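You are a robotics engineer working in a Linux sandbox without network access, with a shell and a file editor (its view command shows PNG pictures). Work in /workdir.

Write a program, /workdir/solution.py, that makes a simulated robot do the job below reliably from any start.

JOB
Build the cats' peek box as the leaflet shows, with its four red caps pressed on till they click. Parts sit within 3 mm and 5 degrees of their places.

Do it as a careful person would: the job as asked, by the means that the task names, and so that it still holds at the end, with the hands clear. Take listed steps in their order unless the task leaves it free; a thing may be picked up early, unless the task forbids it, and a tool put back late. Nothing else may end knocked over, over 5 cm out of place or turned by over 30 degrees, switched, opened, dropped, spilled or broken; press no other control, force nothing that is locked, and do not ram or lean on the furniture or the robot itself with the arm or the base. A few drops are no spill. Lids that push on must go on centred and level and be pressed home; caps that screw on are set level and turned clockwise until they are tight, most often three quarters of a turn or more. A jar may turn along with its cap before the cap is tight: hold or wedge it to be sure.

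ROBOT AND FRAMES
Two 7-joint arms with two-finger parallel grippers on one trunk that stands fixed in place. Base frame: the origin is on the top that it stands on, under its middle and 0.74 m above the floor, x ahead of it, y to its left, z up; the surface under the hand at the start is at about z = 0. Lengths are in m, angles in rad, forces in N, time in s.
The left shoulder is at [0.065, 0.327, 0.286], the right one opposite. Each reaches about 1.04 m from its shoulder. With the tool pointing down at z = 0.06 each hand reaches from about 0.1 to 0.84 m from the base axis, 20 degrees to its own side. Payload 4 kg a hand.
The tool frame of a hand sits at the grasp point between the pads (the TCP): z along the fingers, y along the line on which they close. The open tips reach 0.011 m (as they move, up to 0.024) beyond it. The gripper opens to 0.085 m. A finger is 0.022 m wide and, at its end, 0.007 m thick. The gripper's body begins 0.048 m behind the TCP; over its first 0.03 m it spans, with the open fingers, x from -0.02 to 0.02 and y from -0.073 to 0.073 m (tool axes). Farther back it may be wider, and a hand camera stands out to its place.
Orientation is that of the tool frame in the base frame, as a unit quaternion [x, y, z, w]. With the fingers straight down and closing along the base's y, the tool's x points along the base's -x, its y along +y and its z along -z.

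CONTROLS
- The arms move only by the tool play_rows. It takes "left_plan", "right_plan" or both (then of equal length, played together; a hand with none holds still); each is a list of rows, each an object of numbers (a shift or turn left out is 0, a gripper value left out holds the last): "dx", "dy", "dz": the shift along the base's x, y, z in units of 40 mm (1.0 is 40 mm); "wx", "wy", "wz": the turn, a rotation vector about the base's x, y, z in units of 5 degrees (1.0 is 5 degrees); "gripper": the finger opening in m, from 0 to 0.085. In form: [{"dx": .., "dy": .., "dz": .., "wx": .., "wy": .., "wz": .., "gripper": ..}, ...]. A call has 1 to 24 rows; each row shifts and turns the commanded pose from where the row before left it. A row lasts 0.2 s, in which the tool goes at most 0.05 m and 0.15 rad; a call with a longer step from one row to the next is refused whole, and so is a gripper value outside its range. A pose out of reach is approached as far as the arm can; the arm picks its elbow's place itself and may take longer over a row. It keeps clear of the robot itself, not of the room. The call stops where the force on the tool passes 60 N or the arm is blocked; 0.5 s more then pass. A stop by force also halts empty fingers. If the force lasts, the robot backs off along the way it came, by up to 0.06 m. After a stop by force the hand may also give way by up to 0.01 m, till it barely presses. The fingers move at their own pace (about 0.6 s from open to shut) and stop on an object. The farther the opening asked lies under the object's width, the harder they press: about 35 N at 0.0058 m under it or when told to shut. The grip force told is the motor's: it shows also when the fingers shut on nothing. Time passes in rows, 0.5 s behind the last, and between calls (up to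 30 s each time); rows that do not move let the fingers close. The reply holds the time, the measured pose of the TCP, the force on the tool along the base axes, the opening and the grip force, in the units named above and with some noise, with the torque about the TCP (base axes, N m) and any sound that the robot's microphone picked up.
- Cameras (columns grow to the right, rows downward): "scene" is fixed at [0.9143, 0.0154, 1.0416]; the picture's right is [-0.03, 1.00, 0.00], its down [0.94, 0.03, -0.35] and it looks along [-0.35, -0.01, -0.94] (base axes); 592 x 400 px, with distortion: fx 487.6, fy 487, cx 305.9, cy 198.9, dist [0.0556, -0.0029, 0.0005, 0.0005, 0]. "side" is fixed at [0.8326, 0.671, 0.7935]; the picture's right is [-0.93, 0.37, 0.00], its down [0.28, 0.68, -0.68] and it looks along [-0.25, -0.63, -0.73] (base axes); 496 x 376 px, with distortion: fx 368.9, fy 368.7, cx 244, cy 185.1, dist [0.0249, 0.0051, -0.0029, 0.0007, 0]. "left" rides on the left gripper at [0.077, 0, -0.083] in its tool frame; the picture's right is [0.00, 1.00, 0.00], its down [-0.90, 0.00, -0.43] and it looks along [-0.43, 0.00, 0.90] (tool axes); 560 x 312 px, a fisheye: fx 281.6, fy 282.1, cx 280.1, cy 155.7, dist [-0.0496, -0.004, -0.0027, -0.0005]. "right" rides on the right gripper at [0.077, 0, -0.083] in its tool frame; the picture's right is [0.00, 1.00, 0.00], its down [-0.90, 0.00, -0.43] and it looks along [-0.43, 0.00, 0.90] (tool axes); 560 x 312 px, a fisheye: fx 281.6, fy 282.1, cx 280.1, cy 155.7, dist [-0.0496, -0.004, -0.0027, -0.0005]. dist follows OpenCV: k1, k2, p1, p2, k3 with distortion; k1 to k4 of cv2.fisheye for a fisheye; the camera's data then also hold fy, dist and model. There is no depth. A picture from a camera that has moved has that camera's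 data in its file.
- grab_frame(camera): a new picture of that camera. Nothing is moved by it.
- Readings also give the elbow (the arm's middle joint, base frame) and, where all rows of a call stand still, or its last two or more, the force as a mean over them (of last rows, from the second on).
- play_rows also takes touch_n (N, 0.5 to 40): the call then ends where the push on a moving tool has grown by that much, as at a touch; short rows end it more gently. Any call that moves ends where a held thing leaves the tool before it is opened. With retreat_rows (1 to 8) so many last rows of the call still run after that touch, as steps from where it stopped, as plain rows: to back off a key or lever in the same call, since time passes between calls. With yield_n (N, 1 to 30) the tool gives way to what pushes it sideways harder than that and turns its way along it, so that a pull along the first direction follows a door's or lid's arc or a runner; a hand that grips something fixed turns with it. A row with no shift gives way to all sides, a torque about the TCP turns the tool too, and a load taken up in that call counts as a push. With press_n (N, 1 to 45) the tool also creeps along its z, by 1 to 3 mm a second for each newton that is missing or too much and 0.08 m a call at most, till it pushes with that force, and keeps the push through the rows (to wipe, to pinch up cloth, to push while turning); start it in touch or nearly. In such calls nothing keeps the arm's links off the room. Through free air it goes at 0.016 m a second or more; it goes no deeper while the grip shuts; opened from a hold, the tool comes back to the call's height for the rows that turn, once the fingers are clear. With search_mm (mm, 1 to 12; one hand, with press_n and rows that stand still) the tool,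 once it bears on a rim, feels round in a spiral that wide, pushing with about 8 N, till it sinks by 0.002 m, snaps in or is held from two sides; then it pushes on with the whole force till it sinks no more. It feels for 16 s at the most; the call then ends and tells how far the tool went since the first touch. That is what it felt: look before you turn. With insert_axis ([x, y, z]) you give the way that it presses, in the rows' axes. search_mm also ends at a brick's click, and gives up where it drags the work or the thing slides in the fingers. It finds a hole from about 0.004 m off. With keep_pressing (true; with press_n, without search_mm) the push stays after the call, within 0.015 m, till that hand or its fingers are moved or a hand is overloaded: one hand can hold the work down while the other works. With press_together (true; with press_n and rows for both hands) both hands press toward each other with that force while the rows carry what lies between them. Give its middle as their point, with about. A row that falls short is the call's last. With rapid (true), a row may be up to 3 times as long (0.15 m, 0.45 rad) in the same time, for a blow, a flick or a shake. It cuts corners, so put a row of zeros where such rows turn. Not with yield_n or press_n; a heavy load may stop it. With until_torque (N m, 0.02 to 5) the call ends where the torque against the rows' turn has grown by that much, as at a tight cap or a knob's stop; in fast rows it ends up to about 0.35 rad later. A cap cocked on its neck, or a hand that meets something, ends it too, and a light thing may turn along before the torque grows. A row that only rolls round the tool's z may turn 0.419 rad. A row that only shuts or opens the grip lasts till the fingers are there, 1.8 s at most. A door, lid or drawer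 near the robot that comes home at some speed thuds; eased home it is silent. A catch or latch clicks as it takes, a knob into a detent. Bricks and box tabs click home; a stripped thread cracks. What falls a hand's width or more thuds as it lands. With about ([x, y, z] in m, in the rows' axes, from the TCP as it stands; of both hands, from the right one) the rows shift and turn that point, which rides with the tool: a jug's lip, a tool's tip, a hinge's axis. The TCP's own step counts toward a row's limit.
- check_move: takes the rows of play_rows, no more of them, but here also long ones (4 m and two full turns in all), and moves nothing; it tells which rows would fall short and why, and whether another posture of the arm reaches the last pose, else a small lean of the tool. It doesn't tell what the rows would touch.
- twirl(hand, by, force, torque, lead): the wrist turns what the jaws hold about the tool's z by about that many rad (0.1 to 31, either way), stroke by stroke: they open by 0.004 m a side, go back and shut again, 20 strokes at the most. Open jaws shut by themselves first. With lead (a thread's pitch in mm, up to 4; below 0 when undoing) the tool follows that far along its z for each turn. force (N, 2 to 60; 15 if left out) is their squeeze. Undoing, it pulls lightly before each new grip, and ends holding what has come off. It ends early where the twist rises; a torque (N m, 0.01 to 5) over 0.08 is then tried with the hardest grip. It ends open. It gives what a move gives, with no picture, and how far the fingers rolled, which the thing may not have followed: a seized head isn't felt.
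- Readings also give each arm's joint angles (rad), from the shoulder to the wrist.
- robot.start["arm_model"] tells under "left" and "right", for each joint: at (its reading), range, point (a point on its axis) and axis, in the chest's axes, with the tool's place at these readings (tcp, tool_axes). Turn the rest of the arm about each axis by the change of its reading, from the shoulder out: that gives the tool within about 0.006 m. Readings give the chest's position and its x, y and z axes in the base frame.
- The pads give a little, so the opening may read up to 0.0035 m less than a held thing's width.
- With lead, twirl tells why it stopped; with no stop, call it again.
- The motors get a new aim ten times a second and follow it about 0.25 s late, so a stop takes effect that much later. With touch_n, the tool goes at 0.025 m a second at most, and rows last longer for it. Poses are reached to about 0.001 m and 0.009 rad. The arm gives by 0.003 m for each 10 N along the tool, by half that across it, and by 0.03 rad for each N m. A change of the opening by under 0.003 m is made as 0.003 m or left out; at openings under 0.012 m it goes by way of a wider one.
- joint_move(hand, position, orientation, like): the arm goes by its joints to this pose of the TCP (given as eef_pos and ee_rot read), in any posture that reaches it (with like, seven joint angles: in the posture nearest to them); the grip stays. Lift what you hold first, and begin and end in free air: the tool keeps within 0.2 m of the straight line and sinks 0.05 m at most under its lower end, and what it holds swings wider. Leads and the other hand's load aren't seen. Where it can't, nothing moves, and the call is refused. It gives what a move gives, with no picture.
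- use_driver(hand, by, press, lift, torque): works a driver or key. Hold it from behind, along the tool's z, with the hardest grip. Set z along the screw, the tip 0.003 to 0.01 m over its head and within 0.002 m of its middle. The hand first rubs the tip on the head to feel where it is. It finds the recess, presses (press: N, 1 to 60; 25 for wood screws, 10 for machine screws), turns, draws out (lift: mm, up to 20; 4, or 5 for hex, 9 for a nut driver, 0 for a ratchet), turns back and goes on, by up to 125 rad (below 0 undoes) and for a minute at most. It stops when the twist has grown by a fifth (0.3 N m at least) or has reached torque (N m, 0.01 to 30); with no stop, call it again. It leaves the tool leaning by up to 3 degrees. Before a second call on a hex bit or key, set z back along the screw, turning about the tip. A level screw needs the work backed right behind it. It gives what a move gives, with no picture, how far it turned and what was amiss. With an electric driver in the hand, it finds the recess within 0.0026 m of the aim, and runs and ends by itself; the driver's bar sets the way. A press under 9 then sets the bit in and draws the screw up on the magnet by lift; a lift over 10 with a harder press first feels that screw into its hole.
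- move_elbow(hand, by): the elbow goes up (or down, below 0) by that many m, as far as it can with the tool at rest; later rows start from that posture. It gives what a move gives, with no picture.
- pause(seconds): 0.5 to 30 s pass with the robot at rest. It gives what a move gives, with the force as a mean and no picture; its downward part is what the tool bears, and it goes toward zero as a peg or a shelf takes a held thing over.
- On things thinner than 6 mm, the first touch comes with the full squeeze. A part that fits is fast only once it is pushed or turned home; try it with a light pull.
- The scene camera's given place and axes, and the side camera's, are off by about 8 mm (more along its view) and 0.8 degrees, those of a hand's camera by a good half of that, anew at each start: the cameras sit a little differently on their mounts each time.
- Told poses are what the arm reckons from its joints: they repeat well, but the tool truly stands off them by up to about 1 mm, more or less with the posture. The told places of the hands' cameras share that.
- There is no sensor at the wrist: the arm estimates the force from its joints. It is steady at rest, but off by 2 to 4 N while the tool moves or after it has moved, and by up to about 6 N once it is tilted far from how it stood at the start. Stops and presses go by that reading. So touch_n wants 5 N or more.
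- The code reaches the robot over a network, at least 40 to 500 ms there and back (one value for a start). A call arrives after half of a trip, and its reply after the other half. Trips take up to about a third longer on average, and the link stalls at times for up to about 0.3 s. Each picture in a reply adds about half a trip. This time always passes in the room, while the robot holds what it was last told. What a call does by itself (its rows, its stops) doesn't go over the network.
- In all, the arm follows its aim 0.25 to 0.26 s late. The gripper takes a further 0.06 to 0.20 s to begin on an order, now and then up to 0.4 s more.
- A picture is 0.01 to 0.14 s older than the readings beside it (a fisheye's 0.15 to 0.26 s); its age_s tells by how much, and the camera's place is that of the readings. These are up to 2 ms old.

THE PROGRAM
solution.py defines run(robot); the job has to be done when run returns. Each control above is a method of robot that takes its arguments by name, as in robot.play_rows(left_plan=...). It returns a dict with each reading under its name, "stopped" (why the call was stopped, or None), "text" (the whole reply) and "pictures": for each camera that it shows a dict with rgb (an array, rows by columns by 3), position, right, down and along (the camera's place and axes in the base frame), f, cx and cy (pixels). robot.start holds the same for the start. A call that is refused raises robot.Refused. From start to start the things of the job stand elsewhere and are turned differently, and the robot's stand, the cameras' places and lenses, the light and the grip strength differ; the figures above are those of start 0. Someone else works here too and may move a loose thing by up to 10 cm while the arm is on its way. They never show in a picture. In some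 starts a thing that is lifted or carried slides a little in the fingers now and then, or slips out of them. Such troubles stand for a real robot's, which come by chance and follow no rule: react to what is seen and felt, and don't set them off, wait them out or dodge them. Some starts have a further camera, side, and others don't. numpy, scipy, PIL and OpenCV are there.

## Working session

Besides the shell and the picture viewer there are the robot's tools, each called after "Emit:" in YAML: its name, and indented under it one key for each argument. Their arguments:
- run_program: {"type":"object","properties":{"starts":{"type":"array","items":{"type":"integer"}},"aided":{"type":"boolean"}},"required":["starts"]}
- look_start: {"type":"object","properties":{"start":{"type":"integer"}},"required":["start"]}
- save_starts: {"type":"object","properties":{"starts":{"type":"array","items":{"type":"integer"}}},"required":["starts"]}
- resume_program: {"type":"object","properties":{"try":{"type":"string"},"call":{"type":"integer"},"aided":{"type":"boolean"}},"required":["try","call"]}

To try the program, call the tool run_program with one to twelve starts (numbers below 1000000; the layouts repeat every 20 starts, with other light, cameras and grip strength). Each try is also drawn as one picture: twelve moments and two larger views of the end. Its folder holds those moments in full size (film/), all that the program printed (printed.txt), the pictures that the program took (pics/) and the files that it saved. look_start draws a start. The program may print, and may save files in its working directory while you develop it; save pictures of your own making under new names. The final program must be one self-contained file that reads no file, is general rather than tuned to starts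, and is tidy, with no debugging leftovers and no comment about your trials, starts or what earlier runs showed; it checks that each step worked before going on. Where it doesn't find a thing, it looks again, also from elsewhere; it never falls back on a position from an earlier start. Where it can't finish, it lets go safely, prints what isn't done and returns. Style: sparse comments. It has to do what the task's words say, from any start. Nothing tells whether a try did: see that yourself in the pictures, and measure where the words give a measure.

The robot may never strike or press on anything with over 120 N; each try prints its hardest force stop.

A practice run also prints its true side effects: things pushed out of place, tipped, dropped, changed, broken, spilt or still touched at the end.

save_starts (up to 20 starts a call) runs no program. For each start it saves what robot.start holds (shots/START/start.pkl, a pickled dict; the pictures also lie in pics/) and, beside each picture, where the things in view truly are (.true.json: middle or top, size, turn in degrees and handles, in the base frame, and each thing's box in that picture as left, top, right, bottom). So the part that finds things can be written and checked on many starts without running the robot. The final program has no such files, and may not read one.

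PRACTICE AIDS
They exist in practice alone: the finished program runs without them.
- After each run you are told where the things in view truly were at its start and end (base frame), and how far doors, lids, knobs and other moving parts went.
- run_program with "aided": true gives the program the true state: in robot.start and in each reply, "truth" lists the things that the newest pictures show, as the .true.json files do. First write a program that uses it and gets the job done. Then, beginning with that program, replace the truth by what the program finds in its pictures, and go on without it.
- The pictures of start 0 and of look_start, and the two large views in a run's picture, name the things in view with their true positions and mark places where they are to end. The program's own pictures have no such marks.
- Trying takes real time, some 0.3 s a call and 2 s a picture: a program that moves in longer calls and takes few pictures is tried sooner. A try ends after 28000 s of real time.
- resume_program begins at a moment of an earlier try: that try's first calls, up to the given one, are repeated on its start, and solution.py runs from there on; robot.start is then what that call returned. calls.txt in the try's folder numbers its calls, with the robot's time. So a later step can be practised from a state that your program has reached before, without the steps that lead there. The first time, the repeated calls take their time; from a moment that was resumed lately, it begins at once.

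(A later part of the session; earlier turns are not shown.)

```bash
cd /workdir && cat src/i_job.py dev/tail.py; cat dev/lib.py dev/mont.py dev/fake.py; ls; ls runs 2>/dev/null | tail
```

```text
# ---------------------------------------------------------------- the job

DITHERS = [(0, 0), (0, 0), (0, 0.6), (0, -0.6), (0.7, 0), (-0.7, 0), (0.7, 0.7), (-0.7, -0.7), (-0.7, 0.7), (0.7, -0.7),
           (0, 1.3), (0, -1.3), (1.5, 0), (-1.5, 0)]


class Job(Planner):
    def open_seats(self, shape):
        taken = [middle(shape, t.local) for t in self.built() if t.shape is shape]
        return [s for s in SEATS[shape] if all(np.linalg.norm(middle(shape, s) - spot) > 0.02 for spot in taken)]

    def undone(self):
        return [shape for shape in SEATS if self.open_seats(shape)]

    def build(self):
        self.survey()
        inspected, views = set(), []
        for _ in range(45):
            if not self.undone():
                return
            shape = self.undone()[0]
            try:
                self.hunt(shape)
                views = []
                for part in self.loose(shape):
                    if part not in inspected and not self.inspect(part, views):
                        self.things.remove(part)
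                        raise Lost(shape, part.centre())
                    inspected.add(part)
                if not self.loose(shape):
                    return
                self.carry_out(self.plan(self.loose(shape), self.open_seats(shape)))
            except Setback as setback:
                print('Setback:', setback)
                inspected.clear()
                self.let_go()
                if isinstance(setback, Lost):
                    self.hunt(setback.shape, setback.near)

    def carry_out(self, plan):
        self.pick(plan.part, *plan.holds[0])
        if plan.meeting is not None:
            self.hand_over(plan.part, plan.meeting, *plan.holds[1])
        arm = plan.holds[-1][0]
        self.insert(arm, plan.seat)
        self.release(arm, self.floor)
        self.confirm(arm, plan.part, plan.seat)

    def opening(self, part, tool, width):
        """The opening that leaves the fingers most room on both of their sides."""
        obstacles, way = self.obstacles(part), np.array([backed(tool, by) for by in (0, 0.015, 0.03, STAND_OFF)])
        options = np.minimum(width + np.array([0.026, 0.02, 0.015, 0.01]), WIDE_OPEN)
        return max(options, key=lambda w: np.minimum(gripper(w).at(way).gap(obstacles), (w - width) / 2).sum())

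    def pick(self, part, arm, g):
        G, width = (column[g] for column in grasps(part.shape)[:2])
        opening = self.opening(part, part.local @ G, width)
        self.travel(arm, backed(part.local @ G, STAND_OFF), opening)
        view, scene, before = self.snap(arm), self.standing(part), part.local
        fit([view], [part], {part: sigma(2, 2, 0.5, 0.3, 0.3, 1.5)}, scene)
        share, seen = support([view], part, scene)
        if share < 0.4 and seen > 15:
            part.local = before
            raise Setback(f'the {part.shape.name} has moved')
        goal = part.local @ G
        stopped = arm.slide(backed(goal, 0.025), touch_n=8)
        if not stopped:
            arm.aim = arm.at()
            stopped = arm.slide(goal, 0.005, rest=1, touch_n=7)
        if apart(arm.at(), goal)[0] > 0.003:
            arm.slide(backed(arm.aim, STAND_OFF))
            raise Setback(f'the fingers could not get round the {part.shape.name}')
        if stopped:
            arm.slide(backed(arm.aim, 0.5 * MM))
        self.take(arm, part, G, width, opening)
        up = part.at(self.tools())[:3, 2]
        self.check(arm, arm.slide(shifted(arm.aim, 0.018 * (up if up[2] > 0.9 else EZ)), 0.006, touch_n=15))

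    def take(self, arm, part, G, width, opening):
        arm.set_grip(0)
        if not arm.holds(width):
            arm.set_grip(opening)
            arm.slide(backed(arm.aim, STAND_OFF))
            raise Setback(f'the fingers missed the {part.shape.name}')
        arm.held, arm.grip = part, arm.width()
        part.parent, part.local = arm.side, inv(G)

    def release(self, arm, parent=None):
        part, T = arm.held, arm.held.at(self.tools())
        arm.held = None
        part.parent, part.local = parent, inv(parent.at()) @ T if parent else T
        arm.set_grip(self.opening(part, arm.at(), arm.grip))
        arm.slide(backed(arm.aim, STAND_OFF), 0.017)

    def hand_over(self, part, meeting, taker, g):
        giver = self.other(taker)
        G, width = (column[g] for column in grasps(part.shape)[:2])
        self.park(taker)
        self.travel(giver, meeting @ inv(part.local))
        self.travel(taker, backed(part.at(self.tools()) @ G, 0.09), width + 0.018)
        for by in (0.04, 0):
            view = self.snap(taker)
            self.gauge(giver, [self.snap(giver), view])
            goal = view.told @ view.mount.local @ inv(view.eye()) @ part.at(self.tools()) @ G
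            taker.aim = taker.at()
            stopped = taker.slide(backed(goal, by), 0.005, rest=2, touch_n=8)
            if stopped or not giver.holds(giver.grip):
                taker.slide(backed(taker.aim, 0.08))
                self.check(giver, stopped)
        self.take(taker, part, G, width, width + 0.018)
        giver.held = None
        giver.set_grip(giver.grip + 0.018)
        giver.slide(backed(giver.aim, 0.09), 0.02)
        self.park(giver)
        self.check(taker)

    def gauge(self, arm, views, box=False):
        """Measures how a part sits in a hand, and with box where the floor is, both as that hand reckons."""
        part = arm.held
        free = {view: sigma(1.5, 1.5, 1.5, 0.25, 0.25, 0.25) for view in views if view.side != arm.side}
        free[part] = sigma(3, 0.5, 4, 0.4, 3, 0.4 if part.shape in (POST, *PANELS) else 3)
        things = [part]
        if box:
            self.floor.local = levelled(FLOOR, self.floor.local, 10)
            self.floor.local[2, 3] = MAT_TOP
            free[self.floor] = sigma(3, 3, 1, 0.15, 0.15, 1)
            things += self.built()
        fit(views, things, free, self.things, (5, 4, 3, 2.2, 1.6, 1.2, 1, 0.8, 0.8))
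        return min(support(views, thing, self.things)[0] for thing in things[:2])

    def error(self, arm, seat):
        """How a held part stands off its seat, in base axes."""
        return offset(arm.held.at(self.tools()), self.floor.at() @ seat)

    def insert(self, arm, seat):
        part, watcher = arm.held, self.other(arm)
        gates = [gate * MM for gate in GATES[part.shape]]

        def goal(height, dither=(0, 0)):
            return shifted(self.floor.at() @ seat @ pose(np.r_[dither, 0] * MM), height * EZ) @ inv(part.local)

        def measure():
            return self.gauge(arm, [self.snap(arm), self.snap(watcher)], box=True)

        self.travel(arm, goal(gates[0] + 0.018))
        own = self.snap(arm)
        self.gauge(arm, [own, self.look_at(part, 0.19 + part.shape.radius / 3, [own], [watcher])], box=True)
        self.check(arm, arm.slide(goal(gates[0] + 0.009), 0.005, rest=2, touch_n=8))
        for gate, depth in zip(gates, [gate + 0.009 for gate in gates[1:]] + [-0.003]):
            for dither in DITHERS:
                measure()
                for over in (0.0055, 0.0025):
                    arm.aim = arm.at()
                    arm.slide(goal(gate + over, dither), 0.003, rest=1, touch_n=6)
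                arm.aim = arm.at()
                arm.slide(goal(depth, dither), 0.002, rest=2, touch_n=6)
                self.check(arm)
                if self.error(arm, seat)[2] < gate - 0.002:
                    break
                arm.slide(shifted(arm.aim, 0.008 * EZ), rest=2)
            else:
                raise Setback(f'the {part.shape.name} does not go in')
        for force in (12, 20):
            measure()
            if self.error(arm, seat)[2] < 0.001:
                break
            arm.slide(shifted(arm.aim, -(self.error(arm, seat)[2] + 0.007) * EZ), 0.002, rest=2, touch_n=force)
            self.check(arm)

    def confirm(self, arm, part, seat):
        if part.shape is CAP:
            self.press(arm, part, seat)
        views = [self.snap(hand) for hand in self.arms]
        part.local = seat
        free = {view: sigma(1.5, 1.5, 1.5, 0.25, 0.25, 0.25) for view in views}
        fit(views, self.built(), {**free, part: sigma(2, 2, 3, 1, 1, 2)}, self.things)
        shift, angle = apart(part.local, seat)
        if shift > 0.002 or angle > 4 or support(views, part, self.things)[0] < 0.45:
            part.parent, part.local = None, part.at()
            raise Setback(f'the {part.shape.name} is not seated')
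        part.local = seat

    def press(self, arm, cap, seat):
        top = apply(self.floor.at() @ seat, CAP.hi[None] * EZ)[0]
        tools = np.array([pose(top - R[:, 2] * tip_reach(0), R) for R in LOOKS])
        cost = arm.strain(shifted(tools, 0.03 * EZ)) + 4 * leaning(tools) + [apart(T, arm.aim)[1] / 200 for T in tools]
        goal = tools[cost.argmin()]
        self.travel(arm, shifted(goal, 0.025 * EZ), 0)
        arm.slide(shifted(goal, -0.003 * EZ), 0.004, touch_n=6)
        arm.play([], rest=10, press_n=45, insert_axis=[0, 0, -1])
        arm.slide(shifted(goal, STAND_OFF * EZ), 0.02, grip=0.045, rest=2)

    def let_go(self):
        """Sets down what the hands hold, on the lowest ground near by."""
        for arm in self.arms:
            if arm.held and not arm.holds(arm.grip):
                self.things.remove(arm.held)
                arm.held = None
            if arm.held:
                spots = np.c_[DETOURS, np.full(len(DETOURS), arm.aim[2, 3])]
                tools = np.array([pose(spot, arm.aim[:3, :3]) for spot in spots])
                points = apply(tools, self.bulk(arm).dotted(0.025))
                tools[:, 2, 3] += (Relief(self.obstacles(), CLEARANCE).at(points) - points[..., 2]).max(1)
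                cost = arm.strain(tools) + 50 * tools[:, 2, 3] + np.linalg.norm(spots - arm.aim[:3, 3], axis=1)
                goal = tools[cost.argmin()]
                self.travel(arm, shifted(goal, CLEARANCE * EZ))
                arm.slide(shifted(goal, -0.02 * EZ), 0.003, touch_n=6)
                self.release(arm)


def run(robot):
    job = Job(robot)
    try:
        job.build()
    except Setback as setback:
        print('Stopped:', setback)
    job.let_go()
    for arm in job.arms:
        job.park(arm)
    print('Not done:', [shape.name for shape in job.undone()])


# ======== dev instrumentation ========
import pickle, time, traceback, resource
np.set_printoptions(precision=2, suppress=True, linewidth=200)
LOG = open('log.txt', 'w'); REC = open('rec.pkl', 'wb'); DUMP = open('dump.pkl', 'wb')
class G: n = 0; clock = 0; truth = None; job = None; k = 0; t0 = time.process_time()
_print = print
def log(*a): _print(f'[{G.n} {G.clock:.0f}]', *a, file=LOG, flush=True)
def print(*a): log('PRINT', *a)
def mmdeg(d): return np.r_[d[:3] * 1000, np.degrees(d[3:])]
def brief(T):
    return f'{np.round(T[:3,3]*1000).astype(int)} z{np.round(T[:3,2],2)} yaw{math.degrees(math.atan2(T[1,0],T[0,0])):.0f}'
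class Proxy:
    def __init__(s, r): s.r = r; s.start = r.start; s.Refused = r.Refused; s.rec('start', r.start)
    def rec(s, name, r):
        q = dict(r)
        if q.get('pictures'): q['pictures'] = {c: {k: v for k, v in p.items() if k != 'rgb'} for c, p in q['pictures'].items()}
        pickle.dump((name, G.n, q), REC); REC.flush()
    def __getattr__(s, name):
        def f(**k):
            try: r = getattr(s.r, name)(**k)
            except s.r.Refused as e: log('REFUSED', name, e); s.rec(name, {'refused': str(e)}); raise
            G.n += 1; G.clock = r.get('clock', G.clock); s.rec(name, r)
            if r.get('truth'): G.truth = r['truth']
            for p in (r.get('pictures') or {}).values(): p['n'] = G.n
            if name == 'check_move':
                if 'fall short' in r['text']: log('check', r['text'][:260].replace('\n', ' '))
            elif name != 'grab_frame':
                extra = [l for l in r['text'].split('\n') if not l.startswith(('left', 'right', 'chest', 'clock', 'truth'))]
                extra = [e.split('; the commanded')[0].replace('the force on the tool changed by as much as was asked', 'touch')[:200] for e in extra]
                if extra or name != 'play_rows': log('   ', name, *extra)
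            return r
        return f
_vi = View.__init__
def _view_init(s, picture, *a): _vi(s, picture, *a); s.n = picture.get('n')
View.__init__ = _view_init
def dump(tag, views):
    J = G.job; G.k += 1
    things = [(t.shape.name, t.local, t.parent if not isinstance(t.parent, Thing) else 'floor') for t in J.things]
    pickle.dump(dict(k=G.k, tag=tag, n=G.n, things=things, truth=G.truth,
                     views=[(v.n, v.side, v.mount.local, v.local, v.tools, v.robot_boxes.poses, v.robot_boxes.half) for v in views],
                     arms=[(a.mount.local, a.camera, a.aim, a.grip) for a in J.arms]), DUMP); DUMP.flush()
    return f'#{G.k}'
def wrap(cls, name):
    def deco(after):
        old = getattr(cls, name)
        def new(*a, **k): return after(old, *a, **k)
        setattr(cls, name, new)
    return deco
def true_gap(t):
    c = [(np.array(x['centre']) - t.centre(G.job.tools()), x) for x in G.truth or [] if x['name'].endswith(t.shape.name)]
    if not c: return ''
    d, x = min(c, key=lambda d: np.linalg.norm(d[0])); return f"true{np.round(d*1000,1)} yaw{x['yaw']} tilt{x['tilt']}"
@wrap(Job, 'survey')
def _(old, s):
    old(s); log('survey done cpu', round(time.process_time() - G.t0), 'mounts', *[mmdeg(offset(a.mount.local, np.eye(4))) for a in s.arms], dump('survey', []))
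    for t in s.things: log('   ', t.shape.name, brief(t.at()))
@wrap(Job, 'adjust')
def _(old, s, views):
    old(s, views); log('adjust', np.array([support([v], s.floor, s.things)[0] for v in views[:8]]), dump('adjust', views))
@wrap(Job, 'candidates')
def _(old, s, views, shape, *a):
    r = old(s, views, shape, *a); log('cand', shape.name, [(round(support(views, t, s.standing())[0], 2), np.round(t.centre() * 1000).astype(int).tolist()) for t in r[:7]].__repr__().replace('np.float64', ''), dump('cand', views)); return r
@wrap(Job, 'inspect')
def _(old, s, t, views):
    n = len(views); r = old(s, t, views)
    log('inspect', t.shape.name, r, f'+{len(views)-n}', round(support(views, t, s.standing())[0], 2), round(lead(views, t, s.standing())), brief(t.local), true_gap(t), dump('inspect', views)); return r
@wrap(Job, 'plan')
def _(old, s, parts, seats):
    t = time.process_time(); p = old(s, parts, seats); P, W, C = grasps(p.part.shape)
    log('PLAN', p.part.shape.name, round(p.cost, 2), brief(p.part.local), 'seat', np.round(p.seat[:3, 3] * 1000), *[f'{a.side} {brief(P[g])}' for a, g in p.holds],
        'lean', round(math.degrees(leaning(p.part.local @ P[p.holds[0][1]]))), round(math.degrees(leaning(s.floor.at() @ p.seat @ P[p.holds[-1][1]]))), 'cpu', round(time.process_time() - t, 1), dump('plan', []))
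    G.seat = p.seat; return p
@wrap(Job, 'take')
def _(old, s, arm, part, Gp, *a):
    log('take', arm.side, 'err', mmdeg(offset(arm.at(), part.at(s.tools()) @ Gp)), true_gap(part))
    try: old(s, arm, part, Gp, *a)
    finally: log('   width', arm.read('grip_width'), arm.read('grip_force'), arm.read('contact_force'))
    G.nominal = part.local
@wrap(Job, 'gauge')
def _(old, s, arm, views, box=False):
    f = s.floor.local.copy(); r = old(s, arm, views, box)
    log('gauge', np.array([support([v], t, s.things)[0] for t in (arm.held, s.floor) for v in views]), 'inhand', mmdeg(offset(arm.held.local, G.nominal)), 'floor', mmdeg(offset(s.floor.local, f))[[0, 1, 2, 5]],
        'obs', mmdeg(offset(views[-1].local, np.eye(4)))[:3], 'err', mmdeg(s.error(arm, G.seat)) if box else '', dump('gauge', views)); return r
@wrap(Arm, 'slide')
def _(old, s, goal, *a, **k):
    r = old(s, goal, *a, **k)
    if s.held and 'touch_n' in k and s.room.error(s, G.seat)[:2] @ s.room.error(s, G.seat)[:2] < 1e-4: log('      at', mmdeg(s.room.error(s, G.seat)), s.read('contact_force'), s.read('ft_torque'))
    return r
@wrap(Job, 'confirm')
def _(old, s, arm, part, seat):
    _fit = globals()['fit']
    def spy(views, *a, **k):
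        r = _fit(views, *a, **k); log('confirm', mmdeg(offset(part.local, seat)), round(support(views, part, s.things)[0], 2), true_gap(part), dump('confirm', views)); return r
    globals()['fit'] = spy
    try: old(s, arm, part, seat)
    finally: globals()['fit'] = _fit
_ji = Job.__init__
def _job_init(s, r): G.job = s; _ji(s, r)
Job.__init__ = _job_init
_run = run
def run(robot):
    try: _run(Proxy(robot))
    except Exception: log(traceback.format_exc()); _print('CRASH')
    log('END cpu', round(time.process_time() - G.t0), 'MB', resource.getrusage(0).ru_maxrss // 1024)
import pickle,glob,sys,os,time
for f in sorted(glob.glob('/workdir/src/*.py')): exec(compile(open(f).read(),f,'exec'))
sys.path.insert(0,'/workdir/dev')
from mont import mont
np.set_printoptions(precision=2,suppress=True,linewidth=170)
TOLD={'left':pose((0.07683,-0.00097,-0.0833),rot(np.radians([-20,-19.98,88.33]))),'right':pose((0.07575,-0.00035,-0.08225),rot(np.radians([-20,-19.98,88.33])))}
def fingers(w):
    h=w/2*1000; t=(-0.0335+math.sqrt(0.0575**2-(w/2-0.0055)**2))*1000
    return Boxes.spans(*[b for s in (-1,1) for b in ((-12.5,12.5,s*(h-1),s*(h+9),t-40,t+1),(-21,21,s*(h-1),s*(h+33),t-80,t-36))])
def mkview(f,mounts):
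    r=pickle.load(open(f,'rb')); side,p=list(r['pictures'].items())[0]
    v=View(p,side,mounts[side]); T=v.told@inv(TOLD[side]); v.tools={side:T}
    v.robot_boxes=fingers(r['last'][side+'_grip_width'] if 'last' in r else 0.085).at(T); v.name=os.path.basename(f)[:-4]; v.truth=r.get('truth')
    return v
def draw(v,things,scene=(),s=2,box=None):
    im=cv2.resize(v.rgb.astype(np.uint8)[:,:,::-1],None,fx=s,fy=s,interpolation=cv2.INTER_CUBIC); im=np.ascontiguousarray(im); allp=[]
    for si in sightings([v],things,scene):
        gap,trust,uv,n,q=si.match(1.0); allp.append(uv)
        for p,g,t in zip(uv,gap,trust):
            c=(0,255,0) if t>0.4 and abs(g)<0.6 else (0,255,255) if t>0.4 else (255,0,255)
            cv2.circle(im,tuple(np.round(((p+0.5)*s-0.5)*16).astype(int)),10 if s<3 else 16,c,-1,cv2.LINE_AA,4)
    if box:
        c=v.project(box[0][None])[0] if box[0] is not None else np.concatenate(allp).mean(0)
        c=((c+.5)*s).astype(int); w,h=box[1]*s//2,box[2]*s//2
        im=np.pad(im,((2000,2000),(2000,2000),(0,0)))[2000+c[1]-h:2000+c[1]+h,2000+c[0]-w:2000+c[0]+w].copy()
    cv2.putText(im,getattr(v,'name',''),(4,16),0,0.55,(0,255,0),1)
    return im
def mmdeg(d): return np.r_[d[:3]*1000,np.degrees(d[3:])]
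def ortho(v,o,u,w,hu,hv,res=0.00025,grid=0.01,gain=1):
    a=np.arange(-hu,hu,res);b=np.arange(-hv,hv,res)
    X=np.array(o)+a[None,:,None]*np.array(u)+b[:,None,None]*np.array(w)
    m=v.project(X).astype(np.float32)
    im=np.clip(cv2.remap(v.rgb[:,:,::-1].copy(),m[...,0],m[...,1],cv2.INTER_CUBIC)*gain,0,255).astype(np.uint8)
    for g in np.arange(-50,51)*grid:
        for h in np.arange(-50,51)*grid:
            cv2.circle(im,(int(round((g+hu)/res)),int(round((h+hv)/res))),2 if (abs(g)<1e-6 or abs(h)<1e-6) else 1,(255,0,255),-1)
    cv2.putText(im,getattr(v,'name',''),(4,16),0,0.55,(0,255,0),1)
    return im
SH={'peek box floor':FLOOR,'peek box lid':LID,'corner post':POST,'post cap':CAP,'long wall':LONG_WALL,'short wall':SHORT_WALL,'long divider':LONG_DIVIDER,'short divider':SHORT_DIVIDER}
def gt(s):
    D=pickle.load(open('/workdir/dev/gt.pkl','rb'))[s]; mounts={k:Mount() for k in D['mounts']}
    for k in mounts: mounts[k].local=D['mounts'][k]
    views=[]
    for n,j in D['jit'].items():
        v=mkview(f'/workdir/runs/009_start{s}/{n}.pkl',mounts); v.local=j; views.append(v)
    return views,[Thing(SH[n],T) for n,T,t in D['things']],Thing(BOARD,flat(D['fx']+.03,D['fy']-.004,0))
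STARTS=(101,103,106,109,111,113,115,116)
import cv2,numpy as np,sys
def mont(files,out='/workdir/v.png',cols=3,s=1.0,crop=None):
    ims=[]
    for f in files:
        im=cv2.imread(f) if isinstance(f,str) else f
        if crop: im=im[crop[1]:crop[3],crop[0]:crop[2]]
        im=cv2.resize(im,None,fx=s,fy=s,interpolation=cv2.INTER_CUBIC)
        if isinstance(f,str): cv2.putText(im,f.split('/')[-1][:-4],(4,16),0,0.55,(0,255,0),1)
        ims.append(im)
    h=max(i.shape[0] for i in ims);w=max(i.shape[1] for i in ims)
    ims=[np.pad(i,((0,h-i.shape[0]),(0,w-i.shape[1]),(0,0))) for i in ims]
    while len(ims)%cols: ims.append(np.zeros_like(ims[0]))
    cv2.imwrite(out,np.vstack([np.hstack(ims[i:i+cols]) for i in range(0,len(ims),cols)]))
if __name__=='__main__':
    a=sys.argv[1:]
    crop=None if a[2]=='-' else list(map(int,a[2].split(',')))
    mont(a[3:],cols=int(a[0]),s=float(a[1]),crop=crop)
# crude kinematic stand-in that renders nothing: only to shake out exceptions in planning/motion code
exec(open('/workdir/dev/lib.py').read())
class Fake:
    class Refused(Exception): pass
    def __init__(s,k):
        s.start=pickle.load(open(f'/workdir/shots/{k}/start.pkl','rb'))
for s in map(int,sys.argv[1:]):
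    views,things,board=gt(s); J=Job(Fake(s%20)); J.board=board; J.things=[board]+things; J.floor=[t for t in things if t.shape is FLOOR][0]; J.limits=surroundings(board.local)
    for a in J.arms:
        a.aim=tool_pose((0.42,a.outward*0.52,0.28),a.outward*60); J.readings[a.side+'_eef_pos']=a.aim[:3,3]; J.readings[a.side+'_ee_rot']=Rotation.from_matrix(a.aim[:3,:3]).as_quat()
    while J.undone():
        sh=J.undone()[0]; t=time.time()
        if not J.loose(sh): print('none',sh.name); break
        p=J.plan(J.loose(sh),J.open_seats(sh)); P=grasps(sh)[0]; t1=time.time()
        arm,g=p.holds[0]; r=J.routes(arm,backed(p.part.local@P[g],.05),0.03); vp=J.viewpoints(arm,p.part,0.2,[]); t2=time.time()
        print(s,sh.name,round(p.cost,2),np.round(p.part.centre()*1000),np.round(p.seat[:2,3]*1000),[(a.side,np.round(P[g][:3,3]*1000).tolist()) for a,g in p.holds],round(math.degrees(leaning(p.part.local@P[p.holds[0][1]]))),round(math.degrees(leaning(J.floor.at()@p.seat@P[p.holds[-1][1]]))),round(t1-t,1),round(t2-t1,2),round(vp[1].min(),1))
        p.part.parent,p.part.local=J.floor,p.seat
all.txt
dev
log.txt
m0.png
m1.png
mk.sh
pics
runs
shots
solution.py
src
start0
t.py
v.png
v2.png
009_start113
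009_start115
009_start116
010_start0
010_start116
011_start200
011_start201
011_start209
011_start216
012_start200
```

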